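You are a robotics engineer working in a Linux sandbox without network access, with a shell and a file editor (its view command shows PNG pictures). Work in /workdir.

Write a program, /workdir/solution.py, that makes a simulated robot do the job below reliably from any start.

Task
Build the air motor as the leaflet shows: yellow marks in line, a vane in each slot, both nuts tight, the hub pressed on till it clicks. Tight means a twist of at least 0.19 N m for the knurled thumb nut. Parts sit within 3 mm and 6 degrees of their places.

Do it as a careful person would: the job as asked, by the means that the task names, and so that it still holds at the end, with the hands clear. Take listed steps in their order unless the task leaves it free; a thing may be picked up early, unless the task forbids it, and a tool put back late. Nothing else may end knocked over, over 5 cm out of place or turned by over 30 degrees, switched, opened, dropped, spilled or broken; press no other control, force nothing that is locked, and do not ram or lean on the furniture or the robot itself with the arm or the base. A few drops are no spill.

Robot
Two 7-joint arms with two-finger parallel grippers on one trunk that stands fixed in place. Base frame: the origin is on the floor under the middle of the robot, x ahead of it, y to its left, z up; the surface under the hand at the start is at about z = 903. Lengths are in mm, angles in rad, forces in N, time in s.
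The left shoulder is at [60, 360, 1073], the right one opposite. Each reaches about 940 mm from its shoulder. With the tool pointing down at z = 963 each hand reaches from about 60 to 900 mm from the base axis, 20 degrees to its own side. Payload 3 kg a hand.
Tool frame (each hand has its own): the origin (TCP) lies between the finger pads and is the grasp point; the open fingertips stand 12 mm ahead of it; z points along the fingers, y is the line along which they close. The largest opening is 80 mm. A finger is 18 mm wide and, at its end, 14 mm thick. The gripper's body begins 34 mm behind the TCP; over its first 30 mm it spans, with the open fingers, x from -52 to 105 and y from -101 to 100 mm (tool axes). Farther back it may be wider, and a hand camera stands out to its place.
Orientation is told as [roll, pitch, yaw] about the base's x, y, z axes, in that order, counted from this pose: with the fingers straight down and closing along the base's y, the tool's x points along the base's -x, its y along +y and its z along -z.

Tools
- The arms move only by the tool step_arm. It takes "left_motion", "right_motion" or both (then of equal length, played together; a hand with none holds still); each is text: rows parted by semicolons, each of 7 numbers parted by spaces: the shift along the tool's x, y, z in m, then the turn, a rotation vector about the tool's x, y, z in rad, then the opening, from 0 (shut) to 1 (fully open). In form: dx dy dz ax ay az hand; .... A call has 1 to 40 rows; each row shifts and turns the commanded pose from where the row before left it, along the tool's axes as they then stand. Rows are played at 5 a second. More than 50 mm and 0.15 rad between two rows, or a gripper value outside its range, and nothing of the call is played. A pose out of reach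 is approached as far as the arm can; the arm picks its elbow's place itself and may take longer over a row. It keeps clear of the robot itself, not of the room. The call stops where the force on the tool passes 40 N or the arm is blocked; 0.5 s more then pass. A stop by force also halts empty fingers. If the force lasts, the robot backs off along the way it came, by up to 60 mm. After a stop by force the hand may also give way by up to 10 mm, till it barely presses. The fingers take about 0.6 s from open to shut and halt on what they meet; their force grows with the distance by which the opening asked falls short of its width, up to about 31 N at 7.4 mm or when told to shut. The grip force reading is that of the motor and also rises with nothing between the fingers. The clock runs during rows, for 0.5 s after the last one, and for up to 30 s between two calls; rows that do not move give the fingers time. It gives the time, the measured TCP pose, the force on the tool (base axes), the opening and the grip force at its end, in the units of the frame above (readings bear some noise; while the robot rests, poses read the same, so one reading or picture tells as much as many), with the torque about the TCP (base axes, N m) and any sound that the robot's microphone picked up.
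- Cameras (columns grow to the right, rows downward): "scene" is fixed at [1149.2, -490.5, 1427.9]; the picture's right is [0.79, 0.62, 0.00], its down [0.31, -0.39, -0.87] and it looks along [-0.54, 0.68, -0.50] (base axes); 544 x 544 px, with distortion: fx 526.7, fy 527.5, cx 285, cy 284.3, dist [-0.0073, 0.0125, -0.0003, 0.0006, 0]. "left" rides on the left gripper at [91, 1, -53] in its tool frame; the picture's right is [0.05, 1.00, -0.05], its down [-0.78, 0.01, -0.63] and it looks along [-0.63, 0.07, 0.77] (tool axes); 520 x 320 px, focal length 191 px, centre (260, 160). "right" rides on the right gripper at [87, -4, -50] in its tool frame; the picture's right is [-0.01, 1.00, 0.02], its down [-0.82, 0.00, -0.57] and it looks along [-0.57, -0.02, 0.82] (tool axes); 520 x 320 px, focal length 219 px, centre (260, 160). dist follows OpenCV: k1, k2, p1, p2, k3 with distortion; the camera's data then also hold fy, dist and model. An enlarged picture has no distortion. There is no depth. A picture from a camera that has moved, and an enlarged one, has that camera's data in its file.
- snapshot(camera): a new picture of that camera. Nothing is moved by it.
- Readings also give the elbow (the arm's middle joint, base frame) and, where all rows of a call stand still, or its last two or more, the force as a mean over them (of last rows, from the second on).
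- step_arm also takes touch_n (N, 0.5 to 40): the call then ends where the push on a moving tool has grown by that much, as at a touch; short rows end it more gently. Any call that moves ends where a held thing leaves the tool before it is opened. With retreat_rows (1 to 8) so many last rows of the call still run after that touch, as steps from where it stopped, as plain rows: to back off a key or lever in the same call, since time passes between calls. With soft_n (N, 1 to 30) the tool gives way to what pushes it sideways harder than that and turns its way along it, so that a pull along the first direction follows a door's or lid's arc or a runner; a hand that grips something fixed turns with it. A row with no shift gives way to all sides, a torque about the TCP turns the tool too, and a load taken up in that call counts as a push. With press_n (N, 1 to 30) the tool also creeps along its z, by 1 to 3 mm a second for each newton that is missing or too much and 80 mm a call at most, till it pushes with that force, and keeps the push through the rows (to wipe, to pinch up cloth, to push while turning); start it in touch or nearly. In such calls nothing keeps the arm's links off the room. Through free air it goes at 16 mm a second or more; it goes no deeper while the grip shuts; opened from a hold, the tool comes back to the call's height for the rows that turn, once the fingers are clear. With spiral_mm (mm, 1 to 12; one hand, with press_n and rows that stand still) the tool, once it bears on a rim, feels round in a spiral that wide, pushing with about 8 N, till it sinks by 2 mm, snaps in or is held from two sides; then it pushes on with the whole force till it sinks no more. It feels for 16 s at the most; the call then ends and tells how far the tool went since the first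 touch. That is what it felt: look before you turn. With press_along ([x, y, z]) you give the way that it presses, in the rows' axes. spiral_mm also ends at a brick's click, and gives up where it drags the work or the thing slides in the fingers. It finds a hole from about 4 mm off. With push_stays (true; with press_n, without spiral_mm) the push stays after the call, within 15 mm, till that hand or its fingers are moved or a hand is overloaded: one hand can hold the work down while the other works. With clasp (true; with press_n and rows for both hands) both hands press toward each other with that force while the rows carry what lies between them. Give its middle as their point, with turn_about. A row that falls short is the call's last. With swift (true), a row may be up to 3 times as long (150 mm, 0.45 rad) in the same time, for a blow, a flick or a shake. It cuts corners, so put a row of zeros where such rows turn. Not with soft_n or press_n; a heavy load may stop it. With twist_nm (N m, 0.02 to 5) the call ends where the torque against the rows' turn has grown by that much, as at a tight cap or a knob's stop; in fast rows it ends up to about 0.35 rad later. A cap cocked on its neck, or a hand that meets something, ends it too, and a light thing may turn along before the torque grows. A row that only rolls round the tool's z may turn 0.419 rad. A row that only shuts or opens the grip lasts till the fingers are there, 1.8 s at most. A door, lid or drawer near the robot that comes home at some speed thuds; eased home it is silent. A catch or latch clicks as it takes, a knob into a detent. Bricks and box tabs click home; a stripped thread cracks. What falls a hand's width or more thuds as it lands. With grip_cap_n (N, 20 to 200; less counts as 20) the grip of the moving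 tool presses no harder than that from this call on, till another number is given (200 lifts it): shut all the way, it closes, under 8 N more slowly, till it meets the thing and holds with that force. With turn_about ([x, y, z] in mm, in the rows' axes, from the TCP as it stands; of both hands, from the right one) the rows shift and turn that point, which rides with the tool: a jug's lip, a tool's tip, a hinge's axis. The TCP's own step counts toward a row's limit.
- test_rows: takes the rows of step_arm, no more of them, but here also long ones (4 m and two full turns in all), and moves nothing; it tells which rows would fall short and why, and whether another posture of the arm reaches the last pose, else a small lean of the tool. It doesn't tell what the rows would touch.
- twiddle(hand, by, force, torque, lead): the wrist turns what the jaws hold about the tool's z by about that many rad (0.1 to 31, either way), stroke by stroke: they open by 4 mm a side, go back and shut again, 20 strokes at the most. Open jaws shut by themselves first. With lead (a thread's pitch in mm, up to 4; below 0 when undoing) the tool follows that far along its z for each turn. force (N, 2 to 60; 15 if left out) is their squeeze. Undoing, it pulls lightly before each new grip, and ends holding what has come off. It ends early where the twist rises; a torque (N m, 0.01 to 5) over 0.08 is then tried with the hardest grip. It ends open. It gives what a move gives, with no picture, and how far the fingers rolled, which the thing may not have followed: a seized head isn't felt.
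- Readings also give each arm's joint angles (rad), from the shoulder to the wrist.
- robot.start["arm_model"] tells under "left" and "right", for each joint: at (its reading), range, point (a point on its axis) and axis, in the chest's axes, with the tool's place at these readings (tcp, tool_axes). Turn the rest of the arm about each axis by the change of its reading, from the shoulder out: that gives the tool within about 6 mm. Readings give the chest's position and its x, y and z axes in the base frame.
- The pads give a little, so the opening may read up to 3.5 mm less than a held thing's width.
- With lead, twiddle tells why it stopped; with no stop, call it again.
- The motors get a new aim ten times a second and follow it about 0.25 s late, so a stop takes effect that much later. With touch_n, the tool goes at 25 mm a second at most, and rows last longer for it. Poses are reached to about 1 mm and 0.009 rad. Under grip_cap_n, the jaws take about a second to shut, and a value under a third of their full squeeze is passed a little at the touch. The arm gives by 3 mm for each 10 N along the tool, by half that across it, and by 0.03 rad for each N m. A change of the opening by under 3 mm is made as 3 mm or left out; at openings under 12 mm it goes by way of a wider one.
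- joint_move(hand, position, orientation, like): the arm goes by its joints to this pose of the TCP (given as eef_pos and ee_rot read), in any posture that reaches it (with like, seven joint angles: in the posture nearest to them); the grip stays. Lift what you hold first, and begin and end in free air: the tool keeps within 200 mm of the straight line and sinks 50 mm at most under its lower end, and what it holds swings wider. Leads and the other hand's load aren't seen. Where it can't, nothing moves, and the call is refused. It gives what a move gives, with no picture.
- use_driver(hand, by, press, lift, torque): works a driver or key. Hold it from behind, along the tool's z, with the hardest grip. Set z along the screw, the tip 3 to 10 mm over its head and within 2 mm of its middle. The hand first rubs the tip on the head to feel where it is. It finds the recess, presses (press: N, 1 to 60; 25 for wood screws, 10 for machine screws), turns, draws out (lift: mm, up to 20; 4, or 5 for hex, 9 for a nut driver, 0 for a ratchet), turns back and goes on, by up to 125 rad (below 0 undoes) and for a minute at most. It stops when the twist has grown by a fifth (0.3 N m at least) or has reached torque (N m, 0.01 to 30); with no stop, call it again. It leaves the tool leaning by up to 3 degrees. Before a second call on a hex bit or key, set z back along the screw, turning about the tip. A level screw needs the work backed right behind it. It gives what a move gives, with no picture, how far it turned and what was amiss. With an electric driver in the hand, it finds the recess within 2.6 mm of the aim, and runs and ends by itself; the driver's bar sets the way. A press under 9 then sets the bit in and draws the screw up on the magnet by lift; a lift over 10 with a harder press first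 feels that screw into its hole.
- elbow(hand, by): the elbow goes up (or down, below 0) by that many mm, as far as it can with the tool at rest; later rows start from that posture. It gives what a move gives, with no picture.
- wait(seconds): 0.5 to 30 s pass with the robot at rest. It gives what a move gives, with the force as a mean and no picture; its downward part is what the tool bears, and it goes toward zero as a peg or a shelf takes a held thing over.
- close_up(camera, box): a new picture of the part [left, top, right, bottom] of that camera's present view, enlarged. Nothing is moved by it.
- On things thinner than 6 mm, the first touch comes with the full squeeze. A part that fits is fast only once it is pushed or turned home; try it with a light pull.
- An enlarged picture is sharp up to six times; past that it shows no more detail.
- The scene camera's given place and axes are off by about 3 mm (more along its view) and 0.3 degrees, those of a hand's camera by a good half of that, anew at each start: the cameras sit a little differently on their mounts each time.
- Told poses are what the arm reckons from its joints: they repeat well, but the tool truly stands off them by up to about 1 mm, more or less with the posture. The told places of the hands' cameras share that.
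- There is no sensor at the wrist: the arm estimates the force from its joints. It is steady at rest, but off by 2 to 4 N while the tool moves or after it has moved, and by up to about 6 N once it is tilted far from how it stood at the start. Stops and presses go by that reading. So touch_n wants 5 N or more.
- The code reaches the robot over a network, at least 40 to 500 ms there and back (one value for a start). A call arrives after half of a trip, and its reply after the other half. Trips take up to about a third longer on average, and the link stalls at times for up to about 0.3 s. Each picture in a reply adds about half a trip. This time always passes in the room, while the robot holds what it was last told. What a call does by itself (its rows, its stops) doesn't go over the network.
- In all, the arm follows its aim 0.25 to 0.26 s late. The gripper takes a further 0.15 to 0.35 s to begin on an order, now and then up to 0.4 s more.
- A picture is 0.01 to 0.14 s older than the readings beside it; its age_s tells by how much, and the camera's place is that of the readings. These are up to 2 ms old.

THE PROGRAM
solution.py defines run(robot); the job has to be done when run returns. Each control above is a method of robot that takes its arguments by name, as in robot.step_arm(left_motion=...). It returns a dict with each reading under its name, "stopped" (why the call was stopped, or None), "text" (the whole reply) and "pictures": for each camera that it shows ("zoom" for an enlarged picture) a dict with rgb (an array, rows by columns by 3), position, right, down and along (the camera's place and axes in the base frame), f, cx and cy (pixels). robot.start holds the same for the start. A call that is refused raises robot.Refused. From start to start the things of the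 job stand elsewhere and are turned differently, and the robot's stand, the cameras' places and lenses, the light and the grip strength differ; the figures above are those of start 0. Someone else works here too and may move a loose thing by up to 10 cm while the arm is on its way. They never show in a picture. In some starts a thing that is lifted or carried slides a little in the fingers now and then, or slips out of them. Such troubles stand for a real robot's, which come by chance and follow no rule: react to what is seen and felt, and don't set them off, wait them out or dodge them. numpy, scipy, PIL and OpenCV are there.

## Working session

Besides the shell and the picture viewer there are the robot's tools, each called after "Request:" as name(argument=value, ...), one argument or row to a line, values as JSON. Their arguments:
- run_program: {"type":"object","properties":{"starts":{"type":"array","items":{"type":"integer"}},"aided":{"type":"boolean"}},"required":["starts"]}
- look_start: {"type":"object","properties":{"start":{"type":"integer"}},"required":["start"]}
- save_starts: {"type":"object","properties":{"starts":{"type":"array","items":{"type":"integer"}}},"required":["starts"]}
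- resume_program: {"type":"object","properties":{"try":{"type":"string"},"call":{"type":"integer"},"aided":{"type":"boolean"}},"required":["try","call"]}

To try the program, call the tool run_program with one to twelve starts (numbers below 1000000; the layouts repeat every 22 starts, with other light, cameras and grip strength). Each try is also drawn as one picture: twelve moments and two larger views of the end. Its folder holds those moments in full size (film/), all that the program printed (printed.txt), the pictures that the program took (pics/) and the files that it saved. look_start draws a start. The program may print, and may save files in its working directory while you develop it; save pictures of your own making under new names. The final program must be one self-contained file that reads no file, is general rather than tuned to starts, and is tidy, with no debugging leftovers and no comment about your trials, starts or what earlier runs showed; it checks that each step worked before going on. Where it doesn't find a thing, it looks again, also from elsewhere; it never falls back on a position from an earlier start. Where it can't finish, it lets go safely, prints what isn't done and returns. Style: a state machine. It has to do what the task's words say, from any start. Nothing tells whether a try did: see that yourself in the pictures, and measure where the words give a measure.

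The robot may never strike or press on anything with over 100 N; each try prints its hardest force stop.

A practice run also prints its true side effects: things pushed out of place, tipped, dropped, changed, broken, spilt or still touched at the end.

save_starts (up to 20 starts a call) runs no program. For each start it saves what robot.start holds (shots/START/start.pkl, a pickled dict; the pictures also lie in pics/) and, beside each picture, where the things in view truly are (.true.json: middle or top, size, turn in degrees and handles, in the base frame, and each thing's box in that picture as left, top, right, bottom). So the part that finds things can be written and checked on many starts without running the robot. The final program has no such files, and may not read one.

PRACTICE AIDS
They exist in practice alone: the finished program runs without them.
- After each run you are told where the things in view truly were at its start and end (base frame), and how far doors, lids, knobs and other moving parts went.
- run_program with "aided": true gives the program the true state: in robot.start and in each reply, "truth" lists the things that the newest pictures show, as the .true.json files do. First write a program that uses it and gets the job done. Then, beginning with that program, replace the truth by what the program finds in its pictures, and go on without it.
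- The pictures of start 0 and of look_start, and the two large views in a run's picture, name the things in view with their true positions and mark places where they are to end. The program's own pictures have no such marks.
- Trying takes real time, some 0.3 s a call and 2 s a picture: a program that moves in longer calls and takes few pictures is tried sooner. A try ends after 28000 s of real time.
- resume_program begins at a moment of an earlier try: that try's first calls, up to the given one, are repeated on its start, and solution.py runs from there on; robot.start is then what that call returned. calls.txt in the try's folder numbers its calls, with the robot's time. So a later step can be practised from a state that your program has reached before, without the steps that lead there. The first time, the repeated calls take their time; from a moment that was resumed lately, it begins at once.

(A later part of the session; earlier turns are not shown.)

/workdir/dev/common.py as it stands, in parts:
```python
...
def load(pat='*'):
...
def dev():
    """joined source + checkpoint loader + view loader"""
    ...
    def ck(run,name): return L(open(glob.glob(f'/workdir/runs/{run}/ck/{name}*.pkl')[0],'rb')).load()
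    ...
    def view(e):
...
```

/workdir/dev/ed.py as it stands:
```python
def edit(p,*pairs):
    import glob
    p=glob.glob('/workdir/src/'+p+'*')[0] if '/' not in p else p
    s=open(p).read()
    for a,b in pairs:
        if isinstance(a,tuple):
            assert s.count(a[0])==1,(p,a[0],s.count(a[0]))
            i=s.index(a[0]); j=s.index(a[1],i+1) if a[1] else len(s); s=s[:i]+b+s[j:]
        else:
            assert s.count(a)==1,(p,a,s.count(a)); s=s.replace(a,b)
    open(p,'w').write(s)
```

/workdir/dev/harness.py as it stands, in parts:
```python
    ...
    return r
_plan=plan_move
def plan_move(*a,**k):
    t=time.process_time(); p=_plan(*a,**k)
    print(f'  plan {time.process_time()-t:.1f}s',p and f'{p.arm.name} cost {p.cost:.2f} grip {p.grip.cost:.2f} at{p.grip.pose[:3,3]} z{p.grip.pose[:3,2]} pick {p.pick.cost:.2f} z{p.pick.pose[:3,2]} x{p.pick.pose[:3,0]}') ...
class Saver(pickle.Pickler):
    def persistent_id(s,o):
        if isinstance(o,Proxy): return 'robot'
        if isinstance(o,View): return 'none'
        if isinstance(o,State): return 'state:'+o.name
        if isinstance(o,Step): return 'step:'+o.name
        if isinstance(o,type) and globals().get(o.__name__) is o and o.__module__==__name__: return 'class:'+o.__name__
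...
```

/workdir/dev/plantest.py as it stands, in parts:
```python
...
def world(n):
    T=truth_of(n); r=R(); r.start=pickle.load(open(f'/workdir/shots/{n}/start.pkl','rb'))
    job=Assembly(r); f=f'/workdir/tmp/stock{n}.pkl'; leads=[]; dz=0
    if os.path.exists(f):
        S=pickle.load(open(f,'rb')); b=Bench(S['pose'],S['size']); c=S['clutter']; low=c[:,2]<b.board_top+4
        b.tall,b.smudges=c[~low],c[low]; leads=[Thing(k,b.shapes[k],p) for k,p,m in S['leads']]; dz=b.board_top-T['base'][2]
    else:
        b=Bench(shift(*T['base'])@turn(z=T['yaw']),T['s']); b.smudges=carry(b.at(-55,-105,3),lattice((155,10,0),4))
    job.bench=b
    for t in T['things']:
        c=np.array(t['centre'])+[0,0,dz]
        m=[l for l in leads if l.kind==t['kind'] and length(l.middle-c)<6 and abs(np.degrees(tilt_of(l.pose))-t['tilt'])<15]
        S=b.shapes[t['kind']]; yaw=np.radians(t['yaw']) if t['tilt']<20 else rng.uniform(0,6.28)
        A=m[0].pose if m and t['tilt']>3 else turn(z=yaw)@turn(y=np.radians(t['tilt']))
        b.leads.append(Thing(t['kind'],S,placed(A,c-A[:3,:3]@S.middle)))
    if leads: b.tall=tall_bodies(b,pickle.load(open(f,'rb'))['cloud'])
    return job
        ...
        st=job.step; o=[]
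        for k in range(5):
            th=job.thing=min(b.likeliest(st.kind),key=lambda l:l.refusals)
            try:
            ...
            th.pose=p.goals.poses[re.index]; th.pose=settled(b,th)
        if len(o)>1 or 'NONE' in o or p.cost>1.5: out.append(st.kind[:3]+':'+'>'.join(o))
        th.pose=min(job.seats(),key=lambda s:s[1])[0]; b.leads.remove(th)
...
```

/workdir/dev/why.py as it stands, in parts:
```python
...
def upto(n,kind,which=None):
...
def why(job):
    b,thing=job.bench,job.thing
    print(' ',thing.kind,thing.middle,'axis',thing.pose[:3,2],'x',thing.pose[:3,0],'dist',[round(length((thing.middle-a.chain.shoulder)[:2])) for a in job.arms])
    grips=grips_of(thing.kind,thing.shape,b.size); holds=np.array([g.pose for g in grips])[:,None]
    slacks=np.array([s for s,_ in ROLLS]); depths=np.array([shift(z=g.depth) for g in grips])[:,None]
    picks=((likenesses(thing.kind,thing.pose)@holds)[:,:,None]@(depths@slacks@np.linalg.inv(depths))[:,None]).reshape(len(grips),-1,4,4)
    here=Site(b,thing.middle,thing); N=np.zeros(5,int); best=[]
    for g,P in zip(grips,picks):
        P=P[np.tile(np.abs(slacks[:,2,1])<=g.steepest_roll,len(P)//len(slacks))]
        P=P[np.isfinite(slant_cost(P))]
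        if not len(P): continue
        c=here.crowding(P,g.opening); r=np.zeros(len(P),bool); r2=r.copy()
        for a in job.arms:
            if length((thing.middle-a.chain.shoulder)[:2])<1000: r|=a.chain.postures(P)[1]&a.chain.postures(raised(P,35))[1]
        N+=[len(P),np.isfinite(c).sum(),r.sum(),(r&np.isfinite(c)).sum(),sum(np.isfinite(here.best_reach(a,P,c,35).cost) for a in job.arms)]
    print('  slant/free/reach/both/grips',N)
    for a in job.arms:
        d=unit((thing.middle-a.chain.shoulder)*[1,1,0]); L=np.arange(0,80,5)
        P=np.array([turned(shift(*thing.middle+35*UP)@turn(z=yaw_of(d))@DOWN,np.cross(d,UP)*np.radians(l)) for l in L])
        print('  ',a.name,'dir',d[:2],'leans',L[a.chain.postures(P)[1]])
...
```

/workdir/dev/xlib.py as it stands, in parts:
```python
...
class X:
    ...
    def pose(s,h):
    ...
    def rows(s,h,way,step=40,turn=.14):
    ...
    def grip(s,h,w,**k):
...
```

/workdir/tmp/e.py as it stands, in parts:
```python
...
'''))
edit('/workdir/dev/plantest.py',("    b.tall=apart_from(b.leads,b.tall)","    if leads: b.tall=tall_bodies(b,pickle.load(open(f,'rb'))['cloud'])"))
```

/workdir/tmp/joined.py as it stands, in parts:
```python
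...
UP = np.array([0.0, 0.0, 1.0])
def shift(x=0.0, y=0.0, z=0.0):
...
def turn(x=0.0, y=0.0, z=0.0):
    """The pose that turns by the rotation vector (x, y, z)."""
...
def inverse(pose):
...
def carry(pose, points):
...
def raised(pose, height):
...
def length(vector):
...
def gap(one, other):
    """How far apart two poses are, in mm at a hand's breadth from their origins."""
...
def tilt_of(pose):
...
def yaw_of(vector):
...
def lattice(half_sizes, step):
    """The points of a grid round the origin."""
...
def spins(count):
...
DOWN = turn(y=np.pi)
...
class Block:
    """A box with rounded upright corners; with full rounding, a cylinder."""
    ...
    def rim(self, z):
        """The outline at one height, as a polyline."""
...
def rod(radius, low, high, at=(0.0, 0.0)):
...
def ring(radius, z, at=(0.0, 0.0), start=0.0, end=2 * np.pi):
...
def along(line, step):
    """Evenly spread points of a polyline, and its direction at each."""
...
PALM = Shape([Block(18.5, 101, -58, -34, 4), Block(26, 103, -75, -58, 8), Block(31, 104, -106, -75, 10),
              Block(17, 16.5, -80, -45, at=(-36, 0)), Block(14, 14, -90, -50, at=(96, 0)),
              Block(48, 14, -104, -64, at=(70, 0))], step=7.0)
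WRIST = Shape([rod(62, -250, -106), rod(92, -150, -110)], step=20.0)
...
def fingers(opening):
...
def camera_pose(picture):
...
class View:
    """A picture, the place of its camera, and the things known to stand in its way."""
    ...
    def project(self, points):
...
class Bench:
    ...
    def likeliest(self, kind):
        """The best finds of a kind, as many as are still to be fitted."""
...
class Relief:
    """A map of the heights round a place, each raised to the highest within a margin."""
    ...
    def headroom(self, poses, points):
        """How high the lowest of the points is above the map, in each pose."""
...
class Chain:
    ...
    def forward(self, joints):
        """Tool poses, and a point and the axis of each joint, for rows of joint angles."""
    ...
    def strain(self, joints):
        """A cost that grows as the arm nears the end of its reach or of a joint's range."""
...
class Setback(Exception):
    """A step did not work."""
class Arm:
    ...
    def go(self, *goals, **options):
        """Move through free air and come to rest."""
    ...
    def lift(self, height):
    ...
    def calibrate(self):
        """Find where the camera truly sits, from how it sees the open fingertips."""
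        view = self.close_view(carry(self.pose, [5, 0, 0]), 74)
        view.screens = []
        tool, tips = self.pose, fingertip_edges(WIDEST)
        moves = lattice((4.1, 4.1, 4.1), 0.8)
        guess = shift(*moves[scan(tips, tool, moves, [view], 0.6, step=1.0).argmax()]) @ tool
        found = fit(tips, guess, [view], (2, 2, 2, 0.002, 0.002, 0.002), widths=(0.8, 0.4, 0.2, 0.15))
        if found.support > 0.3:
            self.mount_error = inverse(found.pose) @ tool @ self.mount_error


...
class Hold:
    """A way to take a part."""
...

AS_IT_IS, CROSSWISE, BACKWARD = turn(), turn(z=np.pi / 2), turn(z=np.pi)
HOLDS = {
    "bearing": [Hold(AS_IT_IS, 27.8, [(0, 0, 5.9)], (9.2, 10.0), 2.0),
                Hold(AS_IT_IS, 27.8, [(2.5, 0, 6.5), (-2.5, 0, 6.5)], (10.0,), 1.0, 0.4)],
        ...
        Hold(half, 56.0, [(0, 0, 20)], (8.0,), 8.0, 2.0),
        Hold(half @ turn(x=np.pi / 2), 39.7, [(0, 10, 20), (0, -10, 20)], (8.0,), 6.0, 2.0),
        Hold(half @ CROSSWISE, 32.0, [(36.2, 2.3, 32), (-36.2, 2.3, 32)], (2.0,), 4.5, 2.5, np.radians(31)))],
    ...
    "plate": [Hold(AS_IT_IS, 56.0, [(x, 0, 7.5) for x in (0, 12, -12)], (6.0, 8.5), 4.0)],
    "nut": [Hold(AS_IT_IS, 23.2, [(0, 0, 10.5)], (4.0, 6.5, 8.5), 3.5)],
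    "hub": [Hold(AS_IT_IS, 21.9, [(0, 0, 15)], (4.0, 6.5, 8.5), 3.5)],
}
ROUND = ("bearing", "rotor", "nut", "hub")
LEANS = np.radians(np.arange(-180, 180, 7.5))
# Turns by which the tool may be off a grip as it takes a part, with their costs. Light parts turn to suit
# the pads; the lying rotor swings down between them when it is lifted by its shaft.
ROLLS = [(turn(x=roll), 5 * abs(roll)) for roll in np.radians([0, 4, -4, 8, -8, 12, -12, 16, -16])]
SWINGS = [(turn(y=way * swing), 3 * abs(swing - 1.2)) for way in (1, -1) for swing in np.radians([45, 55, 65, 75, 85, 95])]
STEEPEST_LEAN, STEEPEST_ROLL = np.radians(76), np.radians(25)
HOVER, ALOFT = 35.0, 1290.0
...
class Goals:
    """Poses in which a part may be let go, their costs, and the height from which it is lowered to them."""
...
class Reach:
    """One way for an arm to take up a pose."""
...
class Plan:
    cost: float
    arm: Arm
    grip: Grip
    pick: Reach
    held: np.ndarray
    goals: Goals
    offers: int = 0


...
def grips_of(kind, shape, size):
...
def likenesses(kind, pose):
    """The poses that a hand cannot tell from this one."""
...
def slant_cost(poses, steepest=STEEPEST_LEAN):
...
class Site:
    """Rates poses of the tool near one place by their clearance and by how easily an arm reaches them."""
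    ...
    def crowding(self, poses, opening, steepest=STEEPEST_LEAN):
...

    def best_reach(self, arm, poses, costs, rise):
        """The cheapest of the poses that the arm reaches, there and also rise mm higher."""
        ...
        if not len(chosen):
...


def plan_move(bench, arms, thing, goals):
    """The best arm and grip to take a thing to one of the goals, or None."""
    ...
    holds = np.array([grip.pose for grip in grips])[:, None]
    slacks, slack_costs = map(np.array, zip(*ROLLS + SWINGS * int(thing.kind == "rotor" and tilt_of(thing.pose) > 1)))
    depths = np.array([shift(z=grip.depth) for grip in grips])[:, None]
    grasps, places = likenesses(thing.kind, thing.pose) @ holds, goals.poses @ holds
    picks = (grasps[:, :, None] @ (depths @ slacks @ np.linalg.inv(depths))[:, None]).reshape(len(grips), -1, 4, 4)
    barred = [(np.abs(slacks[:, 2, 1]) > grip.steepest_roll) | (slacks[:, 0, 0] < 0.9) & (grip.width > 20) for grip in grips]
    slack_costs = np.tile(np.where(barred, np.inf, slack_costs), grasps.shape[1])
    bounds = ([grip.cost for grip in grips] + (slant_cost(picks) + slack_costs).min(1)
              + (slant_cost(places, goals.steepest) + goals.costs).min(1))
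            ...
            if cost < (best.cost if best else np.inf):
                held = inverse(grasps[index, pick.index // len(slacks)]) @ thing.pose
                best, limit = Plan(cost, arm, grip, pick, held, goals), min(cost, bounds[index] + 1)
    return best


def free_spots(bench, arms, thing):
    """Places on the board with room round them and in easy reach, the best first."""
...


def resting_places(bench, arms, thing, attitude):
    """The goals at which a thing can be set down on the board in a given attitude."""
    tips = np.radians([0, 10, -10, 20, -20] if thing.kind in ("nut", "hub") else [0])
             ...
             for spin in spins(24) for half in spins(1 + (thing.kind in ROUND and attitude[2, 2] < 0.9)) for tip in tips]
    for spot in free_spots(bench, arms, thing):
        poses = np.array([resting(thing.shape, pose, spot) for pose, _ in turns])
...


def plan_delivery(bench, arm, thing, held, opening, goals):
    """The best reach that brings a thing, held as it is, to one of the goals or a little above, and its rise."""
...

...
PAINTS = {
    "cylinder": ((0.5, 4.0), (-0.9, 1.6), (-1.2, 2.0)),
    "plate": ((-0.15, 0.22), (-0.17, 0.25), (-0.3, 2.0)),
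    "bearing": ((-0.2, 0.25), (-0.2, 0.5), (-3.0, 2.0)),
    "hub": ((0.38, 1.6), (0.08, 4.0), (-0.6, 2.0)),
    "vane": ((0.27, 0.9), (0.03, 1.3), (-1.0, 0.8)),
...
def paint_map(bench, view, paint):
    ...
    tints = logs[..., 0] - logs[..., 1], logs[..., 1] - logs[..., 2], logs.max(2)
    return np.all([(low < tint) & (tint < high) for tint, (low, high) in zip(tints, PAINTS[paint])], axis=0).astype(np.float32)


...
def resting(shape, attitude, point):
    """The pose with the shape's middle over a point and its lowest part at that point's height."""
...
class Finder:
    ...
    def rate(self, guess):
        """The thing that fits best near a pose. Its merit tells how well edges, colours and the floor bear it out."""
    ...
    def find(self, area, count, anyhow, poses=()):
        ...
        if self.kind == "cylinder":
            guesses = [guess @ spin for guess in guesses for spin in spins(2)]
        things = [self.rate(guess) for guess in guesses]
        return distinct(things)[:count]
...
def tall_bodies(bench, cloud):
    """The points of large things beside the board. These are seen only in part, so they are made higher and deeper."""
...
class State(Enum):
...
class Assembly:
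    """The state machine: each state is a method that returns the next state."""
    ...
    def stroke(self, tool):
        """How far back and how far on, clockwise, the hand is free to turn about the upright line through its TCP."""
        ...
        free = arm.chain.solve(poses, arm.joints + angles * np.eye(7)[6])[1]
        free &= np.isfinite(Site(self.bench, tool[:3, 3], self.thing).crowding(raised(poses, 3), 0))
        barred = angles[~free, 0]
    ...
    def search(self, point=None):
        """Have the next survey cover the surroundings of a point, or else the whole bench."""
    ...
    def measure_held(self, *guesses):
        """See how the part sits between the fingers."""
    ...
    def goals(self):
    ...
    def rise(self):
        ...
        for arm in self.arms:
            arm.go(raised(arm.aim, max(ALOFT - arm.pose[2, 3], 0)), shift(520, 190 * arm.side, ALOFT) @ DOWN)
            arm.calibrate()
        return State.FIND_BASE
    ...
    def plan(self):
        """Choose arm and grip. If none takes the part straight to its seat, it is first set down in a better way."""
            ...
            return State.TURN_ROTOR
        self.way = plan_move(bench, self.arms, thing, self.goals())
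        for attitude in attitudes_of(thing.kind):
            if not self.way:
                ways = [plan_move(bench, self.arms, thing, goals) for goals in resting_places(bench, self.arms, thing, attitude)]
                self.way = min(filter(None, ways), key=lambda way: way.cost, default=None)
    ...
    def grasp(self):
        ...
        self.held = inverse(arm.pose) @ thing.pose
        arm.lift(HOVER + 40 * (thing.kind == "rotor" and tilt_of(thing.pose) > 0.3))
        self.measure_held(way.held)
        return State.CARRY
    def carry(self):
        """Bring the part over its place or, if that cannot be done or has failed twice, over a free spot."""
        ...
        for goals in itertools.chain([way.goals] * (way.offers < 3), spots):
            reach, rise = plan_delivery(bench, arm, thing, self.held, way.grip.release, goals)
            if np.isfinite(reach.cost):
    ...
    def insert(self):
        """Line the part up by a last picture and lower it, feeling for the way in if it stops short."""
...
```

View /workdir/tmp/m.png

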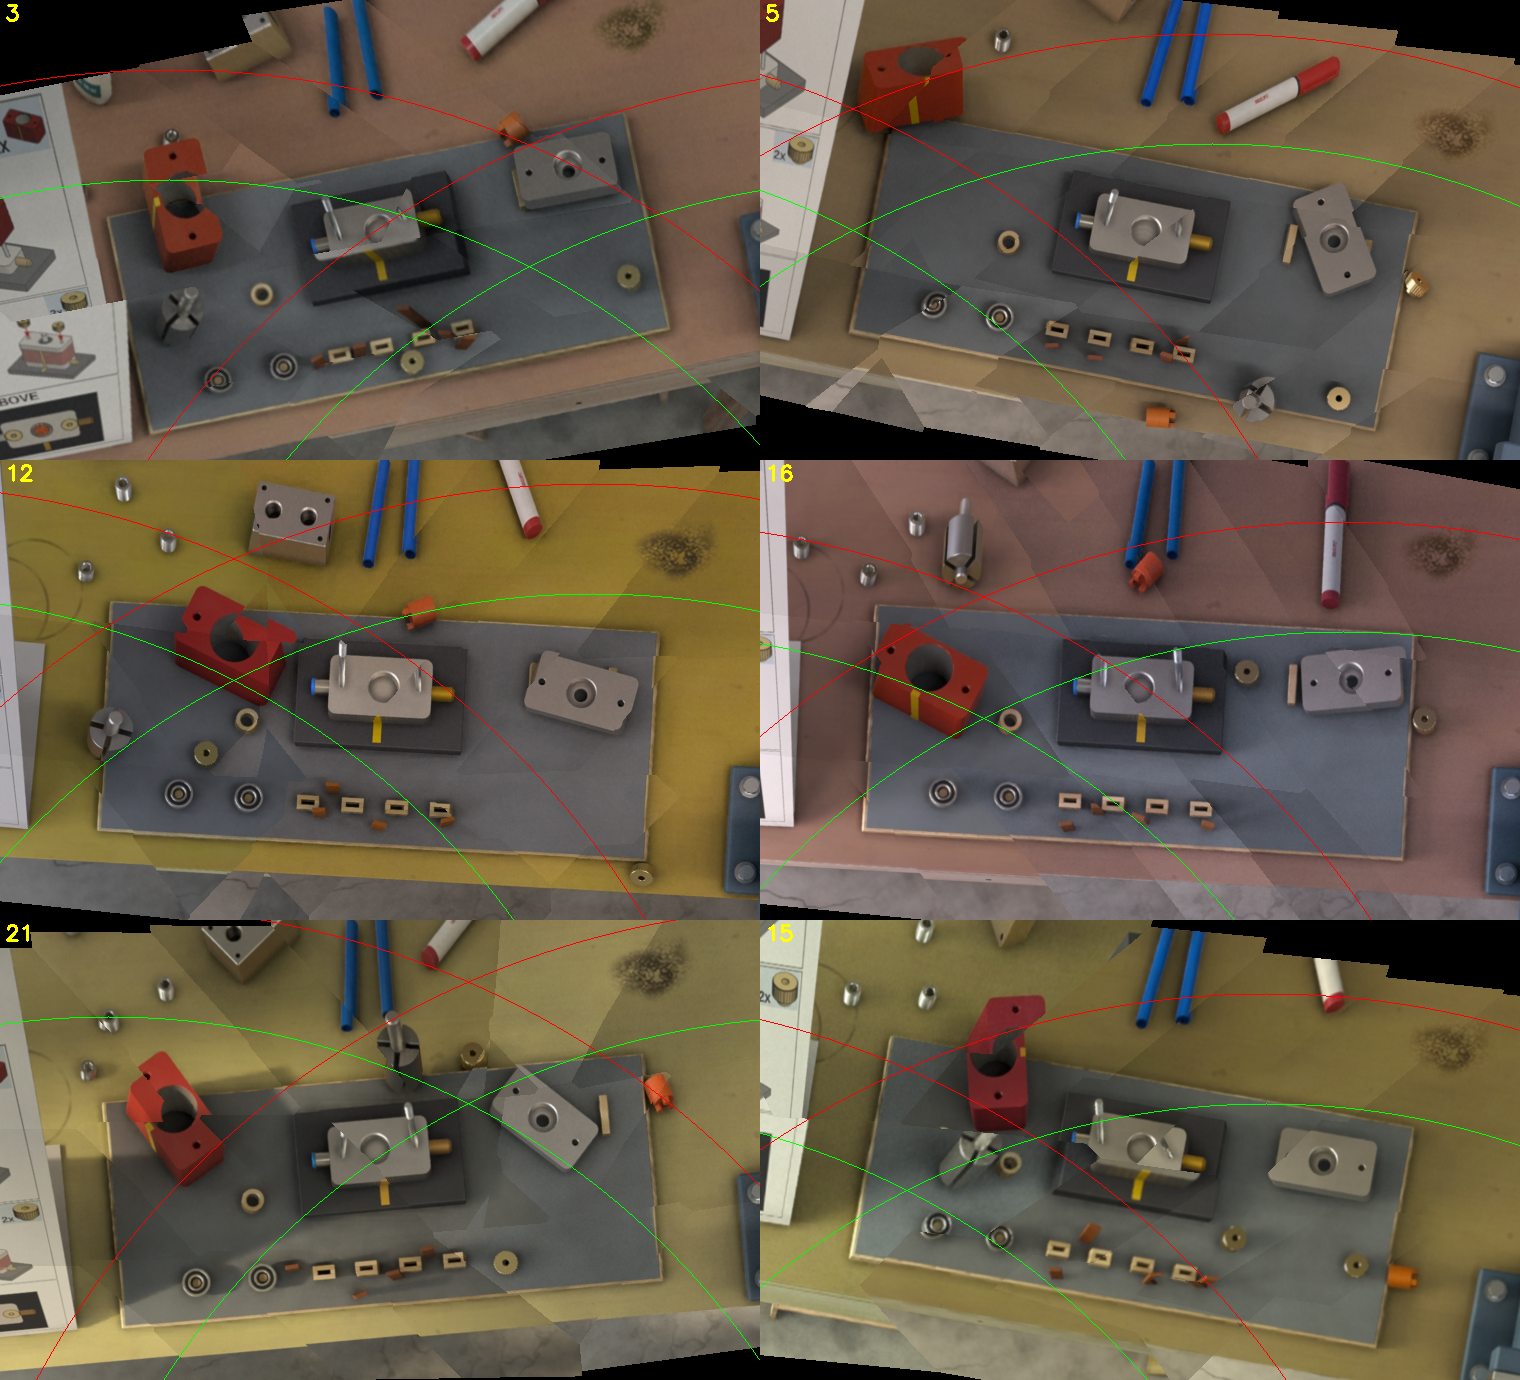

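```bash
cd /workdir && cp -r src tmp/src_ctx6a
cat > /tmp/e1.py <<'EOF'
import sys; sys.path.insert(0,'/workdir/dev')
from ed import edit
edit('e_',("lattice((4.1, 4.1, 4.1), 0.8)","lattice((8.1, 8.1, 8.1), 0.8)"),
("""        if found.support > 0.3:
            self.mount_error = inverse(found.pose) @ tool @ self.mount_error
""","""        if found.support < 0.55:
            raise Setback(f"the {self.name} camera does not show its fingertips clearly")
        self.mount_error = inverse(found.pose) @ tool @ self.mount_error
"""))
edit('g_',("""    return np.all([(low < tint) & (tint < high) for tint, (low, high) in zip(tints, PAINTS[paint])], axis=0).astype(np.float32)
""","""    shown = np.all([(low < tint) & (tint < high) for tint, (low, high) in zip(tints, PAINTS[paint])], axis=0)
    glare = (view.rgb.max(2) > 235) & (view.rgb.min(2) > 190) & (paint == "nut")
    return (shown | glare).astype(np.float32)
"""),
("""            guesses = [guess @ spin for guess in guesses for spin in spins(2)]
""","""            guesses += [guess @ BACKWARD for guess in guesses]
        elif self.kind == "rotor":
            body = shape.blocks[0]
            guesses += [guess @ shift(z=body.low + body.high) @ DOWN for guess in guesses if tilt_of(guess) > 1]
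"""))
edit('f_',
("""    "nut": [Hold(AS_IT_IS, 23.2, [(0, 0, 10.5)], (4.0, 6.5, 8.5), 3.5)],
    "hub": [Hold(AS_IT_IS, 21.9, [(0, 0, 15)], (4.0, 6.5, 8.5), 3.5)],
""","""    "nut": [Hold(AS_IT_IS, 23.2, [(0, 0, 10.5)], (4.0, 6.5, 8.5), 3.5),
            Hold(AS_IT_IS, 23.2, [(0, 0, 14.5), (4, 0, 11), (-4, 0, 11)], (6.5, 9.5), 3.5, 1.0),
            *(Hold(side, 15.7, [(0, 0, 7.8)], (7.0, 10.5), 2.0, 2.0, 0) for side in ENDWISE)],
    "hub": [Hold(AS_IT_IS, 21.9, [(0, 0, z) for z in (15, 20, 8)], (4.0, 6.5, 8.5), 4.5),
            *(Hold(side, 29.75, [(x, 0, 14.9) for x in (0, 3, -3)], (4.0, 7.0), 3.0, 2.0, 0) for side in ENDWISE)],
"""),
("turn(z=np.pi / 2), turn(z=np.pi)\n","turn(z=np.pi / 2), turn(z=np.pi)\nENDWISE = turn(x=np.pi / 2), turn(x=-np.pi / 2)\n"),
("Hold(half @ turn(x=np.pi / 2), 39.7","Hold(half @ ENDWISE[0], 39.7"),
(("# Turns by which the tool","STEEPEST_LEAN, STEEPEST_ROLL ="),
"""ROLLS = np.radians([0, 4, -4, 8, -8, 12, -12, 16, -16, 22, -22])  # by which the tool may be off a grip as it takes a part
"""),
(("    def best_reach(","def plan_move"),'''    def rate(self, arm, poses, costs, rise):
        """The costs with the arm's effort added, to reach each pose and rise mm higher; and its postures up there."""
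        wrists = poses[:, :3, 3] - 210 * poses[:, :3, 2]
        costs = np.where(np.linalg.norm(wrists - arm.chain.shoulder, axis=1) < 815, costs, np.inf)
        chosen = np.argsort(costs)[:min(np.isfinite(costs).sum(), 150)]
        efforts, postures = np.full(len(poses), np.inf), np.zeros((len(poses), 7))
        if len(chosen):
            joints, reached = arm.chain.postures(np.vstack([raised(poses[chosen], rise), poses[chosen]]))
            points, forearms = arm.chain.forward(joints)[1], np.tile(np.eye(4), (len(joints), 1, 1))
            forearms[:, :3, 2], forearms[:, :3, 3] = points[:, 3] - points[:, 5], points[:, 5]
            reached &= self.for_forearm.headroom(forearms, np.linspace(0, 0.6, 5)[:, None] * UP) > 70
            effort = arm.chain.strain(joints) + 0.02 * np.abs(joints - arm.joints).sum(1)
            efforts[chosen], postures[chosen] = np.where(reached, effort, np.inf).reshape(2, -1).max(0), joints[:len(chosen)]
        return costs + efforts, postures

    def best_reach(self, arm, poses, costs, rise):
        costs, postures = self.rate(arm, poses, costs, rise)
        best = costs.argmin()
        return Reach(costs[best], best, poses[best], postures[best])


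'''),
(("    slacks, slack_costs = map(","    depths = "),"    slacks = np.array([turn(x=roll) for roll in ROLLS])\n"),
(("    barred = [(np.abs","    bounds = "),"""    slack_costs = np.tile([np.where(np.abs(ROLLS) > grip.steepest_roll, np.inf, 5 * np.abs(ROLLS)) for grip in grips],
                          grasps.shape[1])
"""),
(("    for spot in free_spots(bench, arms, thing):","def plan_delivery"),'''    retakes = np.array([turn(z=yaw_of(pose[:3, 2])) @ turn(y=tilt_of(attitude) / 2) @ DOWN for pose, _ in turns])
    for spot in free_spots(bench, arms, thing):
        poses = np.array([resting(thing.shape, pose, spot) for pose, _ in turns])
        costs = np.array([cost for _, cost in turns])
        costs[Relief(bench, spot, 130, 4.0, thing).headroom(poses, thing.shape.skin) < -1] = np.inf
        if abs(attitude[2, 2]) < 0.8:
            site, tools = Site(bench, spot, thing), shift(*spot + 18 * UP) @ retakes
            costs = np.min([site.rate(arm, tools, costs + site.crowding(tools, 40), HOVER)[0] for arm in arms], axis=0)
        yield Goals(poses, costs, 20)


'''),
('''can be set down on the board in a given attitude."""''','''can be set down on the board in a given attitude, and be taken again to right it."""'''))
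edit('h_',("crowding(raised(poses, 3), 0))","crowding(raised(poses, 3), 16))"),
("""        arm.lift(HOVER + 40 * (thing.kind == "rotor" and tilt_of(thing.pose) > 0.3))
""","        arm.lift(HOVER)\n"),
("""            arm.go(raised(arm.aim, max(ALOFT - arm.pose[2, 3], 0)), shift(520, 190 * arm.side, ALOFT) @ DOWN)
""","""            ahead = 540 - 20 * self.visits[State.RISE]
            arm.go(raised(arm.aim, max(ALOFT - arm.pose[2, 3], 0)), shift(ahead, 190 * arm.side, ALOFT) @ DOWN)
"""))
edit('/workdir/dev/why.py',("slacks=np.array([s for s,_ in ROLLS])","slacks=np.array([turn(x=r) for r in ROLLS])"))
EOF
python3 /tmp/e1.py && cat dev/stock.py dev/par.sh; ls tmp/stock*; time dev/par.sh dev/plantest.py $(seq 0 21)
```

```text
from common import *
globals().update(dev()); cv2.setNumThreads(1)
for n in sys.argv[1:]:
    run=glob.glob(f'/workdir/runs/019_start{n}')+glob.glob(f'/workdir/runs/016_start{n}'); run=run[0].split('/')[-1]
    old=ck(run,'*_survey').bench; b=Bench(old.base.pose,old.size); T=truth_of(int(n))
    es=[e for e in entries(run) if e['state']=='SURVEY'][:30]
    tiles=[mkview(e) for e in es if e['f']>300]; wides=[mkview(e) for e in es if e['f']<=300]
    b.grey=board_colour(b,tiles); area=Area(b.at(0,-5),(340,205)); t=time.time()
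    take_stock(b,area,tiles,None); t1=time.time()
    cloud=np.vstack([stereo(*p) for p in zip(wides[::2],wides[1::2])]); map_clutter(b,area,tiles,cloud); out=[]
    for kind in KIT:
        tr=[x for x in T['things'] if x['kind']==kind]; F=[x for x in b.leads if x.kind==kind]
        d=[min(length(th.middle-x['centre']) for x in tr) for th in F]
        true=[(i,th) for i,th in enumerate(F) if d[i]<9]; false=[th.merit for i,th in enumerate(F) if d[i]>=9]
        out.append(f"{kind[:3]} "+' '.join(f"{th.merit*100:.0f}"+(f"#{i+1}" if i>=len(tr) else '') for i,th in true)+' MISS'*(len(tr)-len(true))+f"/{max(false+[0])*100:.0f}")
    print(n,f'{t1-t:.0f}s {time.time()-t1:.0f}s',len(b.clutter),' | '.join(out),flush=True)
    pickle.dump(dict(pose=b.base.pose,size=b.size,clutter=b.clutter,cloud=cloud,leads=[(t.kind,t.pose,t.merit) for t in b.leads]),open(f'/workdir/tmp/stock{int(n)%22}.pkl','wb'))
#!/bin/bash
# par.sh script args... : split args over 2 cores
s=$1; shift; a=(); b=(); i=0; for x in "$@"; do if ((i%2)); then b+=($x); else a+=($x); fi; ((i++)); done
cd /workdir; python3 $s "${a[@]}" > tmp/f1.txt 2>&1 & python3 $s "${b[@]}" > tmp/f2.txt 2>&1; wait; cat tmp/f1.txt tmp/f2.txt
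tmp/stock0.pkl
tmp/stock11.pkl
tmp/stock12.pkl
tmp/stock13.pkl
tmp/stock16.pkl
tmp/stock17.pkl
tmp/stock18.pkl
tmp/stock2.pkl
tmp/stock21.pkl
tmp/stock3.pkl
tmp/stock4.pkl
tmp/stock5.pkl
tmp/stock7.pkl
tmp/stock8.pkl
0 rot:l3.0/19>r3.6/46 cyl:l4.3/30 van:r2.5/16 van:l1.6/8 hub:l3.4/19>r0.1/0 24s
2 rot:r3.9/27>r3.6/45 cyl:l3.9/14 van:r2.3/16 nut:r2.2/8 hub:r4.4/36>BAD 33s
4 cyl:l3.3/19>r0.1/0>l4.0/19 van:r2.6/17 van:r1.7/16 van:r1.7/16 nut:l3.1/36>r0.2/0 hub:r3.6/25>BAD 18s
6 van:r1.9/16 nut:r5.0/39>r0.1/0 hub:r3.3/38>r0.1/0 14s
8 nut:l2.9/32>r0.1/0 hub:r3.3/38>BAD 10s
10 hub:r4.0/38>r0.1/0 12s
12 cyl:r2.0/12>r0.5/0 van:r2.2/16 nut:r4.0/36 hub:r5.3/21>BAD 32s
14 van:l1.6/15 nut:r4.5/39>l0.1/0 nut:l3.0/5>l0.1/0 hub:r3.2/30>l0.1/0 36s
16 rot:NONE hub:NONE 50s
18 cyl:r2.7/8 hub:r3.8/42>r0.1/0 11s
20 van:l2.2/16 van:l2.2/17 hub:r1.8/0>r3.1/37>l0.5/7 24s
1 hub:r2.9/15>r3.9/47>r0.1/0 28s
3 rot:l2.5/30 cyl:l5.1/30>l0.6/0 van:l2.2/16 pla:NONE hub:NONE 49s
5 cyl:NONE van:r3.2/23 van:r2.0/16 nut:r3.2/33 hub:r2.7/10>BAD 27s
7 cyl:r4.9/30>r0.3/0 nut:r3.1/7>r2.4/43 hub:r3.0/36>BAD 28s
9 van:l2.2/14 van:l2.1/17 nut:l1.7/16 hub:NONE 53s
11 cyl:l4.3/22>l0.5/0 van:l2.3/14 nut:l2.9/32>r0.1/0 hub:r4.4/43>l0.1/0 22s
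13 bea:l0.1/0>l0.1/0>l0.1/0>l0.1/0>l0.1/0 cyl:l3.7/22>r0.1/0>l2.2/22 van:l3.4/16 van:l3.3/16 van:l4.8/22 van:l3.5/16 pla:r1.1/8>l1.6/22 hub:r3.4/12>BAD 38s
15 cyl:r2.5/22 van:r2.4/16 hub:r3.5/37>r0.1/0 9s
17 cyl:r2.1/23>r0.5/0 nut:r2.4/8>r0.1/0 hub:r3.1/37>r0.1/0 15s
19 van:l2.4/11 hub:NONE 61s
21 van:l2.0/16 nut:r2.6/14 hub:NONE 63s
real	6m35.665s
user	10m56.072s
sys	0m1.627s
```

```bash
cd /workdir && cat > dev/stock2.py <<'EOF'
from common import *
globals().update(dev())
for run in sys.argv[1:]:
    n=int(run.split('start')[1])%22
    f=sorted(glob.glob(f'/workdir/runs/{run}/ck/*_inspect.pkl'),key=lambda p:int(p.split('/')[-1].split('_')[0]))[0]
    b=ck(run,f.split('/')[-1][:-4]).bench
    pickle.dump(dict(pose=b.base.pose,size=b.size,clutter=b.clutter,leads=[(t.kind,t.pose,t.merit) for t in b.leads]),open(f'/workdir/tmp/stock{n}.pkl','wb'))
EOF
python3 dev/stock2.py 024_start22{01,09,10,14}
python3 - <<'EOF'
import sys; sys.path.insert(0,'/workdir/dev')
from ed import edit
edit('/workdir/dev/plantest.py',("    if leads: b.tall=tall_bodies(b,pickle.load(open(f,'rb'))['cloud'])","    if leads and 'cloud' in pickle.load(open(f,'rb')): b.tall=tall_bodies(b,pickle.load(open(f,'rb'))['cloud'])"),
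("        for k in range(5):\n","        th=b.likeliest(st.kind)[0]; p=None\n        for k in range(4*(st.kind in os.environ.get('KINDS',st.kind))):\n"),
("'NONE' in o or p.cost>1.5","'NONE' in o or p and p.cost>1.5"))
EOF
cat > dev/bad.py <<'EOF'
from why import *
for n in sys.argv[1:]:
    job=upto(int(n),'hub'); job.plan(); p=job.way; b=job.bench; th=job.thing
    print(n,p.grip.pose[:3,2:].T.ravel(),p.grip.depth,p.goals.poses[0,:3,3])
    site=Site(b,p.goals.poses[0,:3,3],th)
    for e in (0,2,5,10):
        T=raised(p.goals.poses,e)@inverse(p.held); c=site.crowding(T,p.grip.release)+p.goals.costs; r=site.rate(p.arm,T,c,20)[0]
        print(e,np.isfinite(c).sum(),np.isfinite(r).sum(),r.min())
    print(gap(inverse(p.held),p.grip.pose))
EOF
cd dev; python3 bad.py 8 7
```

```text
8 [ 0.79  0.   -0.61 -3.17  0.   17.36] 4.0 [ 588.75 -283.44  907.29]
0 0 0 inf
2 0 0 inf
5 0 0 inf
10 3 0 inf
109.61257162687417
7 [ 0.79  0.   -0.61 -3.17  0.   16.77] 4.0 [ 650.22 -354.76  905.42]
0 0 0 inf
2 0 0 inf
5 0 0 inf
10 0 0 inf
108.4567412338723
```

```bash
cd /workdir && cat > /tmp/e2.py <<'EOF'
import sys; sys.path.insert(0,'/workdir/dev')
from ed import edit
edit('f_',("""    held: np.ndarray
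    goals: Goals""","""    likeness: np.ndarray  # the turn of the part about its own axis for which grip and goals are given
    goals: Goals"""),
("""                held = inverse(grasps[index, pick.index // len(slacks)]) @ thing.pose
                best, limit = Plan(cost, arm, grip, pick, held, goals)""","""                likeness = inverse(thing.pose) @ grasps[index, pick.index // len(slacks)] @ inverse(grip.pose)
                best, limit = Plan(cost, arm, grip, pick, likeness, goals)"""),
("Hold(side, 15.7,","Hold(CROSSWISE @ side, 15.7,"),("Hold(side, 29.75, [(x, 0, 14.9) for x in (0, 3, -3)]","Hold(CROSSWISE @ side, 29.75, [(0, y, 14.9) for y in (0, 4, -4)]"))
edit('h_',("self.measure_held(way.held)","self.measure_held(inverse(way.likeness @ way.grip.pose))"),
("thing, self.held, way.grip.release","thing, self.held @ way.likeness, way.grip.release"))
edit('/workdir/dev/plantest.py',("@p.held\n","@inverse(p.grip.pose)\n"))
EOF
python3 /tmp/e2.py; time KINDS=hub dev/par.sh dev/plantest.py 1 2 3 4 5 7 8 9 12 13 16 21 19 20
```

```text
1 hub:r6.0/17>r0.1/0 10s
3 hub:r7.7/41>r3.3/22>l0.1/0 28s
5 hub:r2.7/10>r0.8/18 20s
8 hub:r3.3/38>r0.1/0 3s
12 hub:r5.3/21>r0.7/18 29s
16 hub:NONE 55s
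19 hub:NONE 51s
2 hub:r4.4/36>r0.1/0 14s
4 hub:r3.6/25>l2.6/19 13s
7 hub:r3.0/36>r0.1/0 3s
9 hub:l3.3/22>l0.1/0 7s
13 hub:r3.4/12>r3.3/37>l1.0/15 33s
21 hub:NONE 66s
20 hub:r3.1/37>l0.5/7 3s
real	3m18.570s
user	5m34.828s
sys	0m0.500s
```

```bash
cd /workdir && cat > /tmp/e3.py <<'EOF'
import sys; sys.path.insert(0,'/workdir/dev')
from ed import edit
edit('f_',(("def plan_move","def free_spots"),'''class Planner:
    """Finds an arm and a grip to take one thing somewhere."""

    def __init__(self, bench, arms, thing):
        self.bench, self.arms, self.thing = bench, arms, thing
        self.grips, self.site = grips_of(thing.kind, thing.shape, bench.size), Site(bench, thing.middle, thing)
        self.likenesses, self.picks = likenesses(thing.kind, thing.pose), {}
        self.approaches = [self.rolled(grip) for grip in self.grips]

    def rolled(self, grip):
        """The tool's poses for a grip, also those in which it is rolled a little off it, and what that costs."""
        rolls = ROLLS[np.abs(ROLLS) <= grip.steepest_roll]
        slacks = shift(z=grip.depth) @ [turn(x=roll) for roll in rolls] @ shift(z=-grip.depth)
        return np.vstack(self.likenesses[:, None] @ grip.pose @ slacks), np.tile(5 * np.abs(rolls), len(self.likenesses))

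    def pick(self, index):
        """Each arm's best reach to take the thing with one of the grips."""
        if index not in self.picks:
            poses, costs = self.approaches[index]
            costs = costs + self.site.crowding(poses, self.grips[index].opening)
            self.picks[index] = [self.site.best_reach(arm, poses, costs, HOVER) for arm in self.arms]
        return self.picks[index]

    def plan(self, goals):
        """The best plan that takes the thing to one of the goals, or None."""
        places = goals.poses @ np.array([grip.pose for grip in self.grips])[:, None]
        bounds = (slant_cost(places, goals.steepest) + goals.costs).min(1)
        bounds += [grip.cost + (slant_cost(poses) + costs).min() for grip, (poses, costs) in zip(self.grips, self.approaches)]
        site, best, limit = Site(self.bench, goals.poses[0, :3, 3], self.thing), None, np.inf
        for index in np.argsort(bounds):
            if bounds[index] >= limit:
                break
            grip = self.grips[index]
            for arm, pick in zip(self.arms, self.pick(index)):
                if np.isinf(pick.cost):
                    continue
                costs = site.crowding(places[index], grip.release, goals.steepest) + goals.costs
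                cost = grip.cost + pick.cost + site.best_reach(arm, places[index], costs, goals.rise).cost
                if cost < (best.cost if best else np.inf):
                    likeness = self.likenesses[pick.index * len(self.likenesses) // len(self.approaches[index][0])]
                    best = Plan(cost, arm, grip, pick, inverse(self.thing.pose) @ likeness, goals)
                    limit = min(cost, bounds[index] + 1)
        return best


'''),("22, -22])  # by which the tool may be off a grip as it takes a part","22, -22])"))
edit('h_',("        self.way = plan_move(bench, self.arms, thing, self.goals())\n","        planner = Planner(bench, self.arms, thing)\n        self.way = planner.plan(self.goals())\n"),
("[plan_move(bench, self.arms, thing, goals) for goals in resting_places(bench, self.arms, thing, attitude)]","map(planner.plan, resting_places(bench, self.arms, thing, attitude))"))
edit('/workdir/dev/harness.py',("_plan=plan_move\ndef plan_move(*a,**k):","_plan=Planner.plan\ndef plan_move(*a,**k):"),("class Saver(","Planner.plan=plan_move\nclass Saver("))
edit('/workdir/dev/why.py',(("    grips=grips_of","    for a in job.arms:\n        d="),'''    pl=Planner(b,job.arms,thing); rows=[]
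    for g,(P,c) in zip(pl.grips,pl.approaches):
        k=np.isfinite(slant_cost(P)); P,c=P[k],c[k]
        if not len(P): continue
        sh={"fingers":fingers(g.opening),"palm":PALM,"wrist":WRIST}
        H=np.array([rel.headroom(P,sh[part].skin)-below for part,rel,below,cost in pl.site.tests[:4]]).T
        lack=np.maximum(-H,0).sum(1)
        for a in job.arms:
            if length((thing.middle-a.chain.shoulder)[:2])>1000: continue
            r=pl.site.best_reach(a,P,np.where(lack<25,lack,np.inf),HOVER)
            if np.isfinite(r.cost): rows.append((r.cost,f"{a.name[0]} lack {r.cost:.1f} wr/palm/fing/clut{H[r.index].round(1)} w{g.width:.0f} d{g.depth} at{carry(g.pose,(0,0,g.depth)).round()} roll{np.degrees(c[r.index]/5):.0f} z{r.pose[:3,2]} x{r.pose[:3,0]}"))
    for r in sorted(rows)[:4]: print('  ',r[1])
'''))
EOF
python3 /tmp/e3.py; time dev/par.sh dev/why.py 16:hub 21:hub 16:rotor 19:hub 5:cylinder 3:plate
```

```text
16:hub
  hub [ 913.   -161.    918.84] axis [-0.75  0.66 -0.05] x [-0.6  -0.7  -0.39] dist [1000, 876]
   left dir [ 0.85 -0.52] leans []
   right dir [0.97 0.23] leans [25 30 35 40 45 50 55 60 65 70]
16:rotor
  rotor [938.    21.   927.84] axis [ 1.   -0.06  0.01] x [0.05 0.87 0.5 ] dist [941, 957]
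   left dir [ 0.93 -0.36] leans []
   right dir [0.92 0.4 ] leans []
5:cylinder
  cylinder [901.   -58.   924.92] axis [0.32 0.05 0.95] x [ 0.16 -0.99 -0.  ] dist [939, 894]
   left dir [ 0.9  -0.45] leans []
   right dir [0.94 0.34] leans [30 35 40 45 50 55 60 65 70]
21:hub
  hub [ 775.   -192.    900.24] axis [-0.93 -0.37 -0.02] x [ 0.3  -0.71 -0.64] dist [903, 735]
   r lack 0.7 wr/palm/fing/clut[90.6 25.  -0.6 21.4] w21 d8.5 at[0. 0. 8.] roll16 z[-0.07  0.23 -0.97] x[-0.93 -0.37 -0.02]
   r lack 0.8 wr/palm/fing/clut[79.3 24.9 -0.7 21.3] w21 d8.5 at[ 0.  0. 15.] roll4 z[-0.07  0.23 -0.97] x[-0.93 -0.37 -0.02]
   r lack 0.9 wr/palm/fing/clut[54.2 24.8 -0.8 21.3] w21 d8.5 at[ 0.  0. 20.] roll16 z[-0.07  0.23 -0.97] x[-0.93 -0.37 -0.02]
   r lack 1.2 wr/palm/fing/clut[93.  23.7 -1.1 20.9] w21 d8.5 at[0. 0. 8.] roll16 z[-0.19  0.18 -0.97] x[-0.9  -0.43  0.09]
   left dir [ 0.79 -0.61] leans [35 40 45 50 55 60 65 70 75]
   right dir [0.97 0.23] leans [ 0  5 10 15 20 25 30 35 40 45 50]
19:hub
  hub [820.  91. 925.] axis [-0.12  0.99  0.  ] x [-0.  0. -1.] dist [806, 884]
   l lack 23.9 wr/palm/fing/clut[ 14.4 -23.6   3.3  28.3] w29 d7.0 at[ 0.  4. 15.] roll4 z[ 0.01 -0.07 -1.  ] x[0.99 0.12 0.  ]
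   left dir [ 0.94 -0.33] leans [ 5 10 15 20 25 30 35 40 45 50 55 60]
   right dir [0.86 0.51] leans [30 35 40 45 50 55 60 65 70]
3:plate
  plate [852.   -40.   921.38] axis [0. 0. 1.] x [-0.19  0.98  0.  ] dist [887, 855]
   left dir [ 0.89 -0.45] leans [30 35 40 45 50 55 60 65 70]
   right dir [0.93 0.37] leans [20 25 30 35 40 45 50 55 60 65]
real	0m4.579s
user	0m7.564s
sys	0m0.164s
```

```bash
cd /workdir && cat > dev/wrist.py <<'EOF'
from common import *
globals().update(load('*'))
class R: pass
ims=[]
for n in (0,3,7,10,13,16):
    r=R(); r.start=pickle.load(open(f'/workdir/shots/{n}/start.pkl','rb')); job=Assembly(r)
    p=r.start['pictures']['scene']; v=View(p,camera_pose(p)); K=4
    for a in job.arms:
        im=cv2.resize(np.ascontiguousarray(p['rgb'][...,::-1]),None,fx=K,fy=K,interpolation=cv2.INTER_CUBIC)
        def dots(P,col):
            for q in v.project(P): cv2.circle(im,tuple(int(x) for x in (q+.5)*K),1,col,-1)
        for b in (rod(45,-290,-106),Block(28,100,-160,-120,20)):
            for z in (b.low,b.high): dots(carry(a.pose,along(b.rim(z),5)[0]),(0,255,0))
        _,P,A=a.chain.forward(a.joints[None]); W=P[0,5]
        dots(W+np.linspace(-130,130,27)[:,None]*A[0,5],(0,0,255)); dots(W+ring(60,0)@v.pose[:3,:3].T,(255,0,0))
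        c=((v.project(carry(a.pose,(0,0,-150)))+.5)*K).astype(int)
        im=cv2.copyMakeBorder(im,900,900,900,900,0); c+=900
        if (c>900+150).all() and (c<900+544*K-150).all(): ims.append(cv2.resize(im[c[1]-520:c[1]+520,c[0]-520:c[0]+520],(520,520),interpolation=cv2.INTER_AREA))
print(len(ims)); ims=(ims*2)[:6]
cv2.imwrite('/workdir/tmp/m.png',np.vstack([np.hstack(ims[:3]),np.hstack(ims[3:])]))
EOF
cd dev; python3 wrist.py
```

```text
11
```

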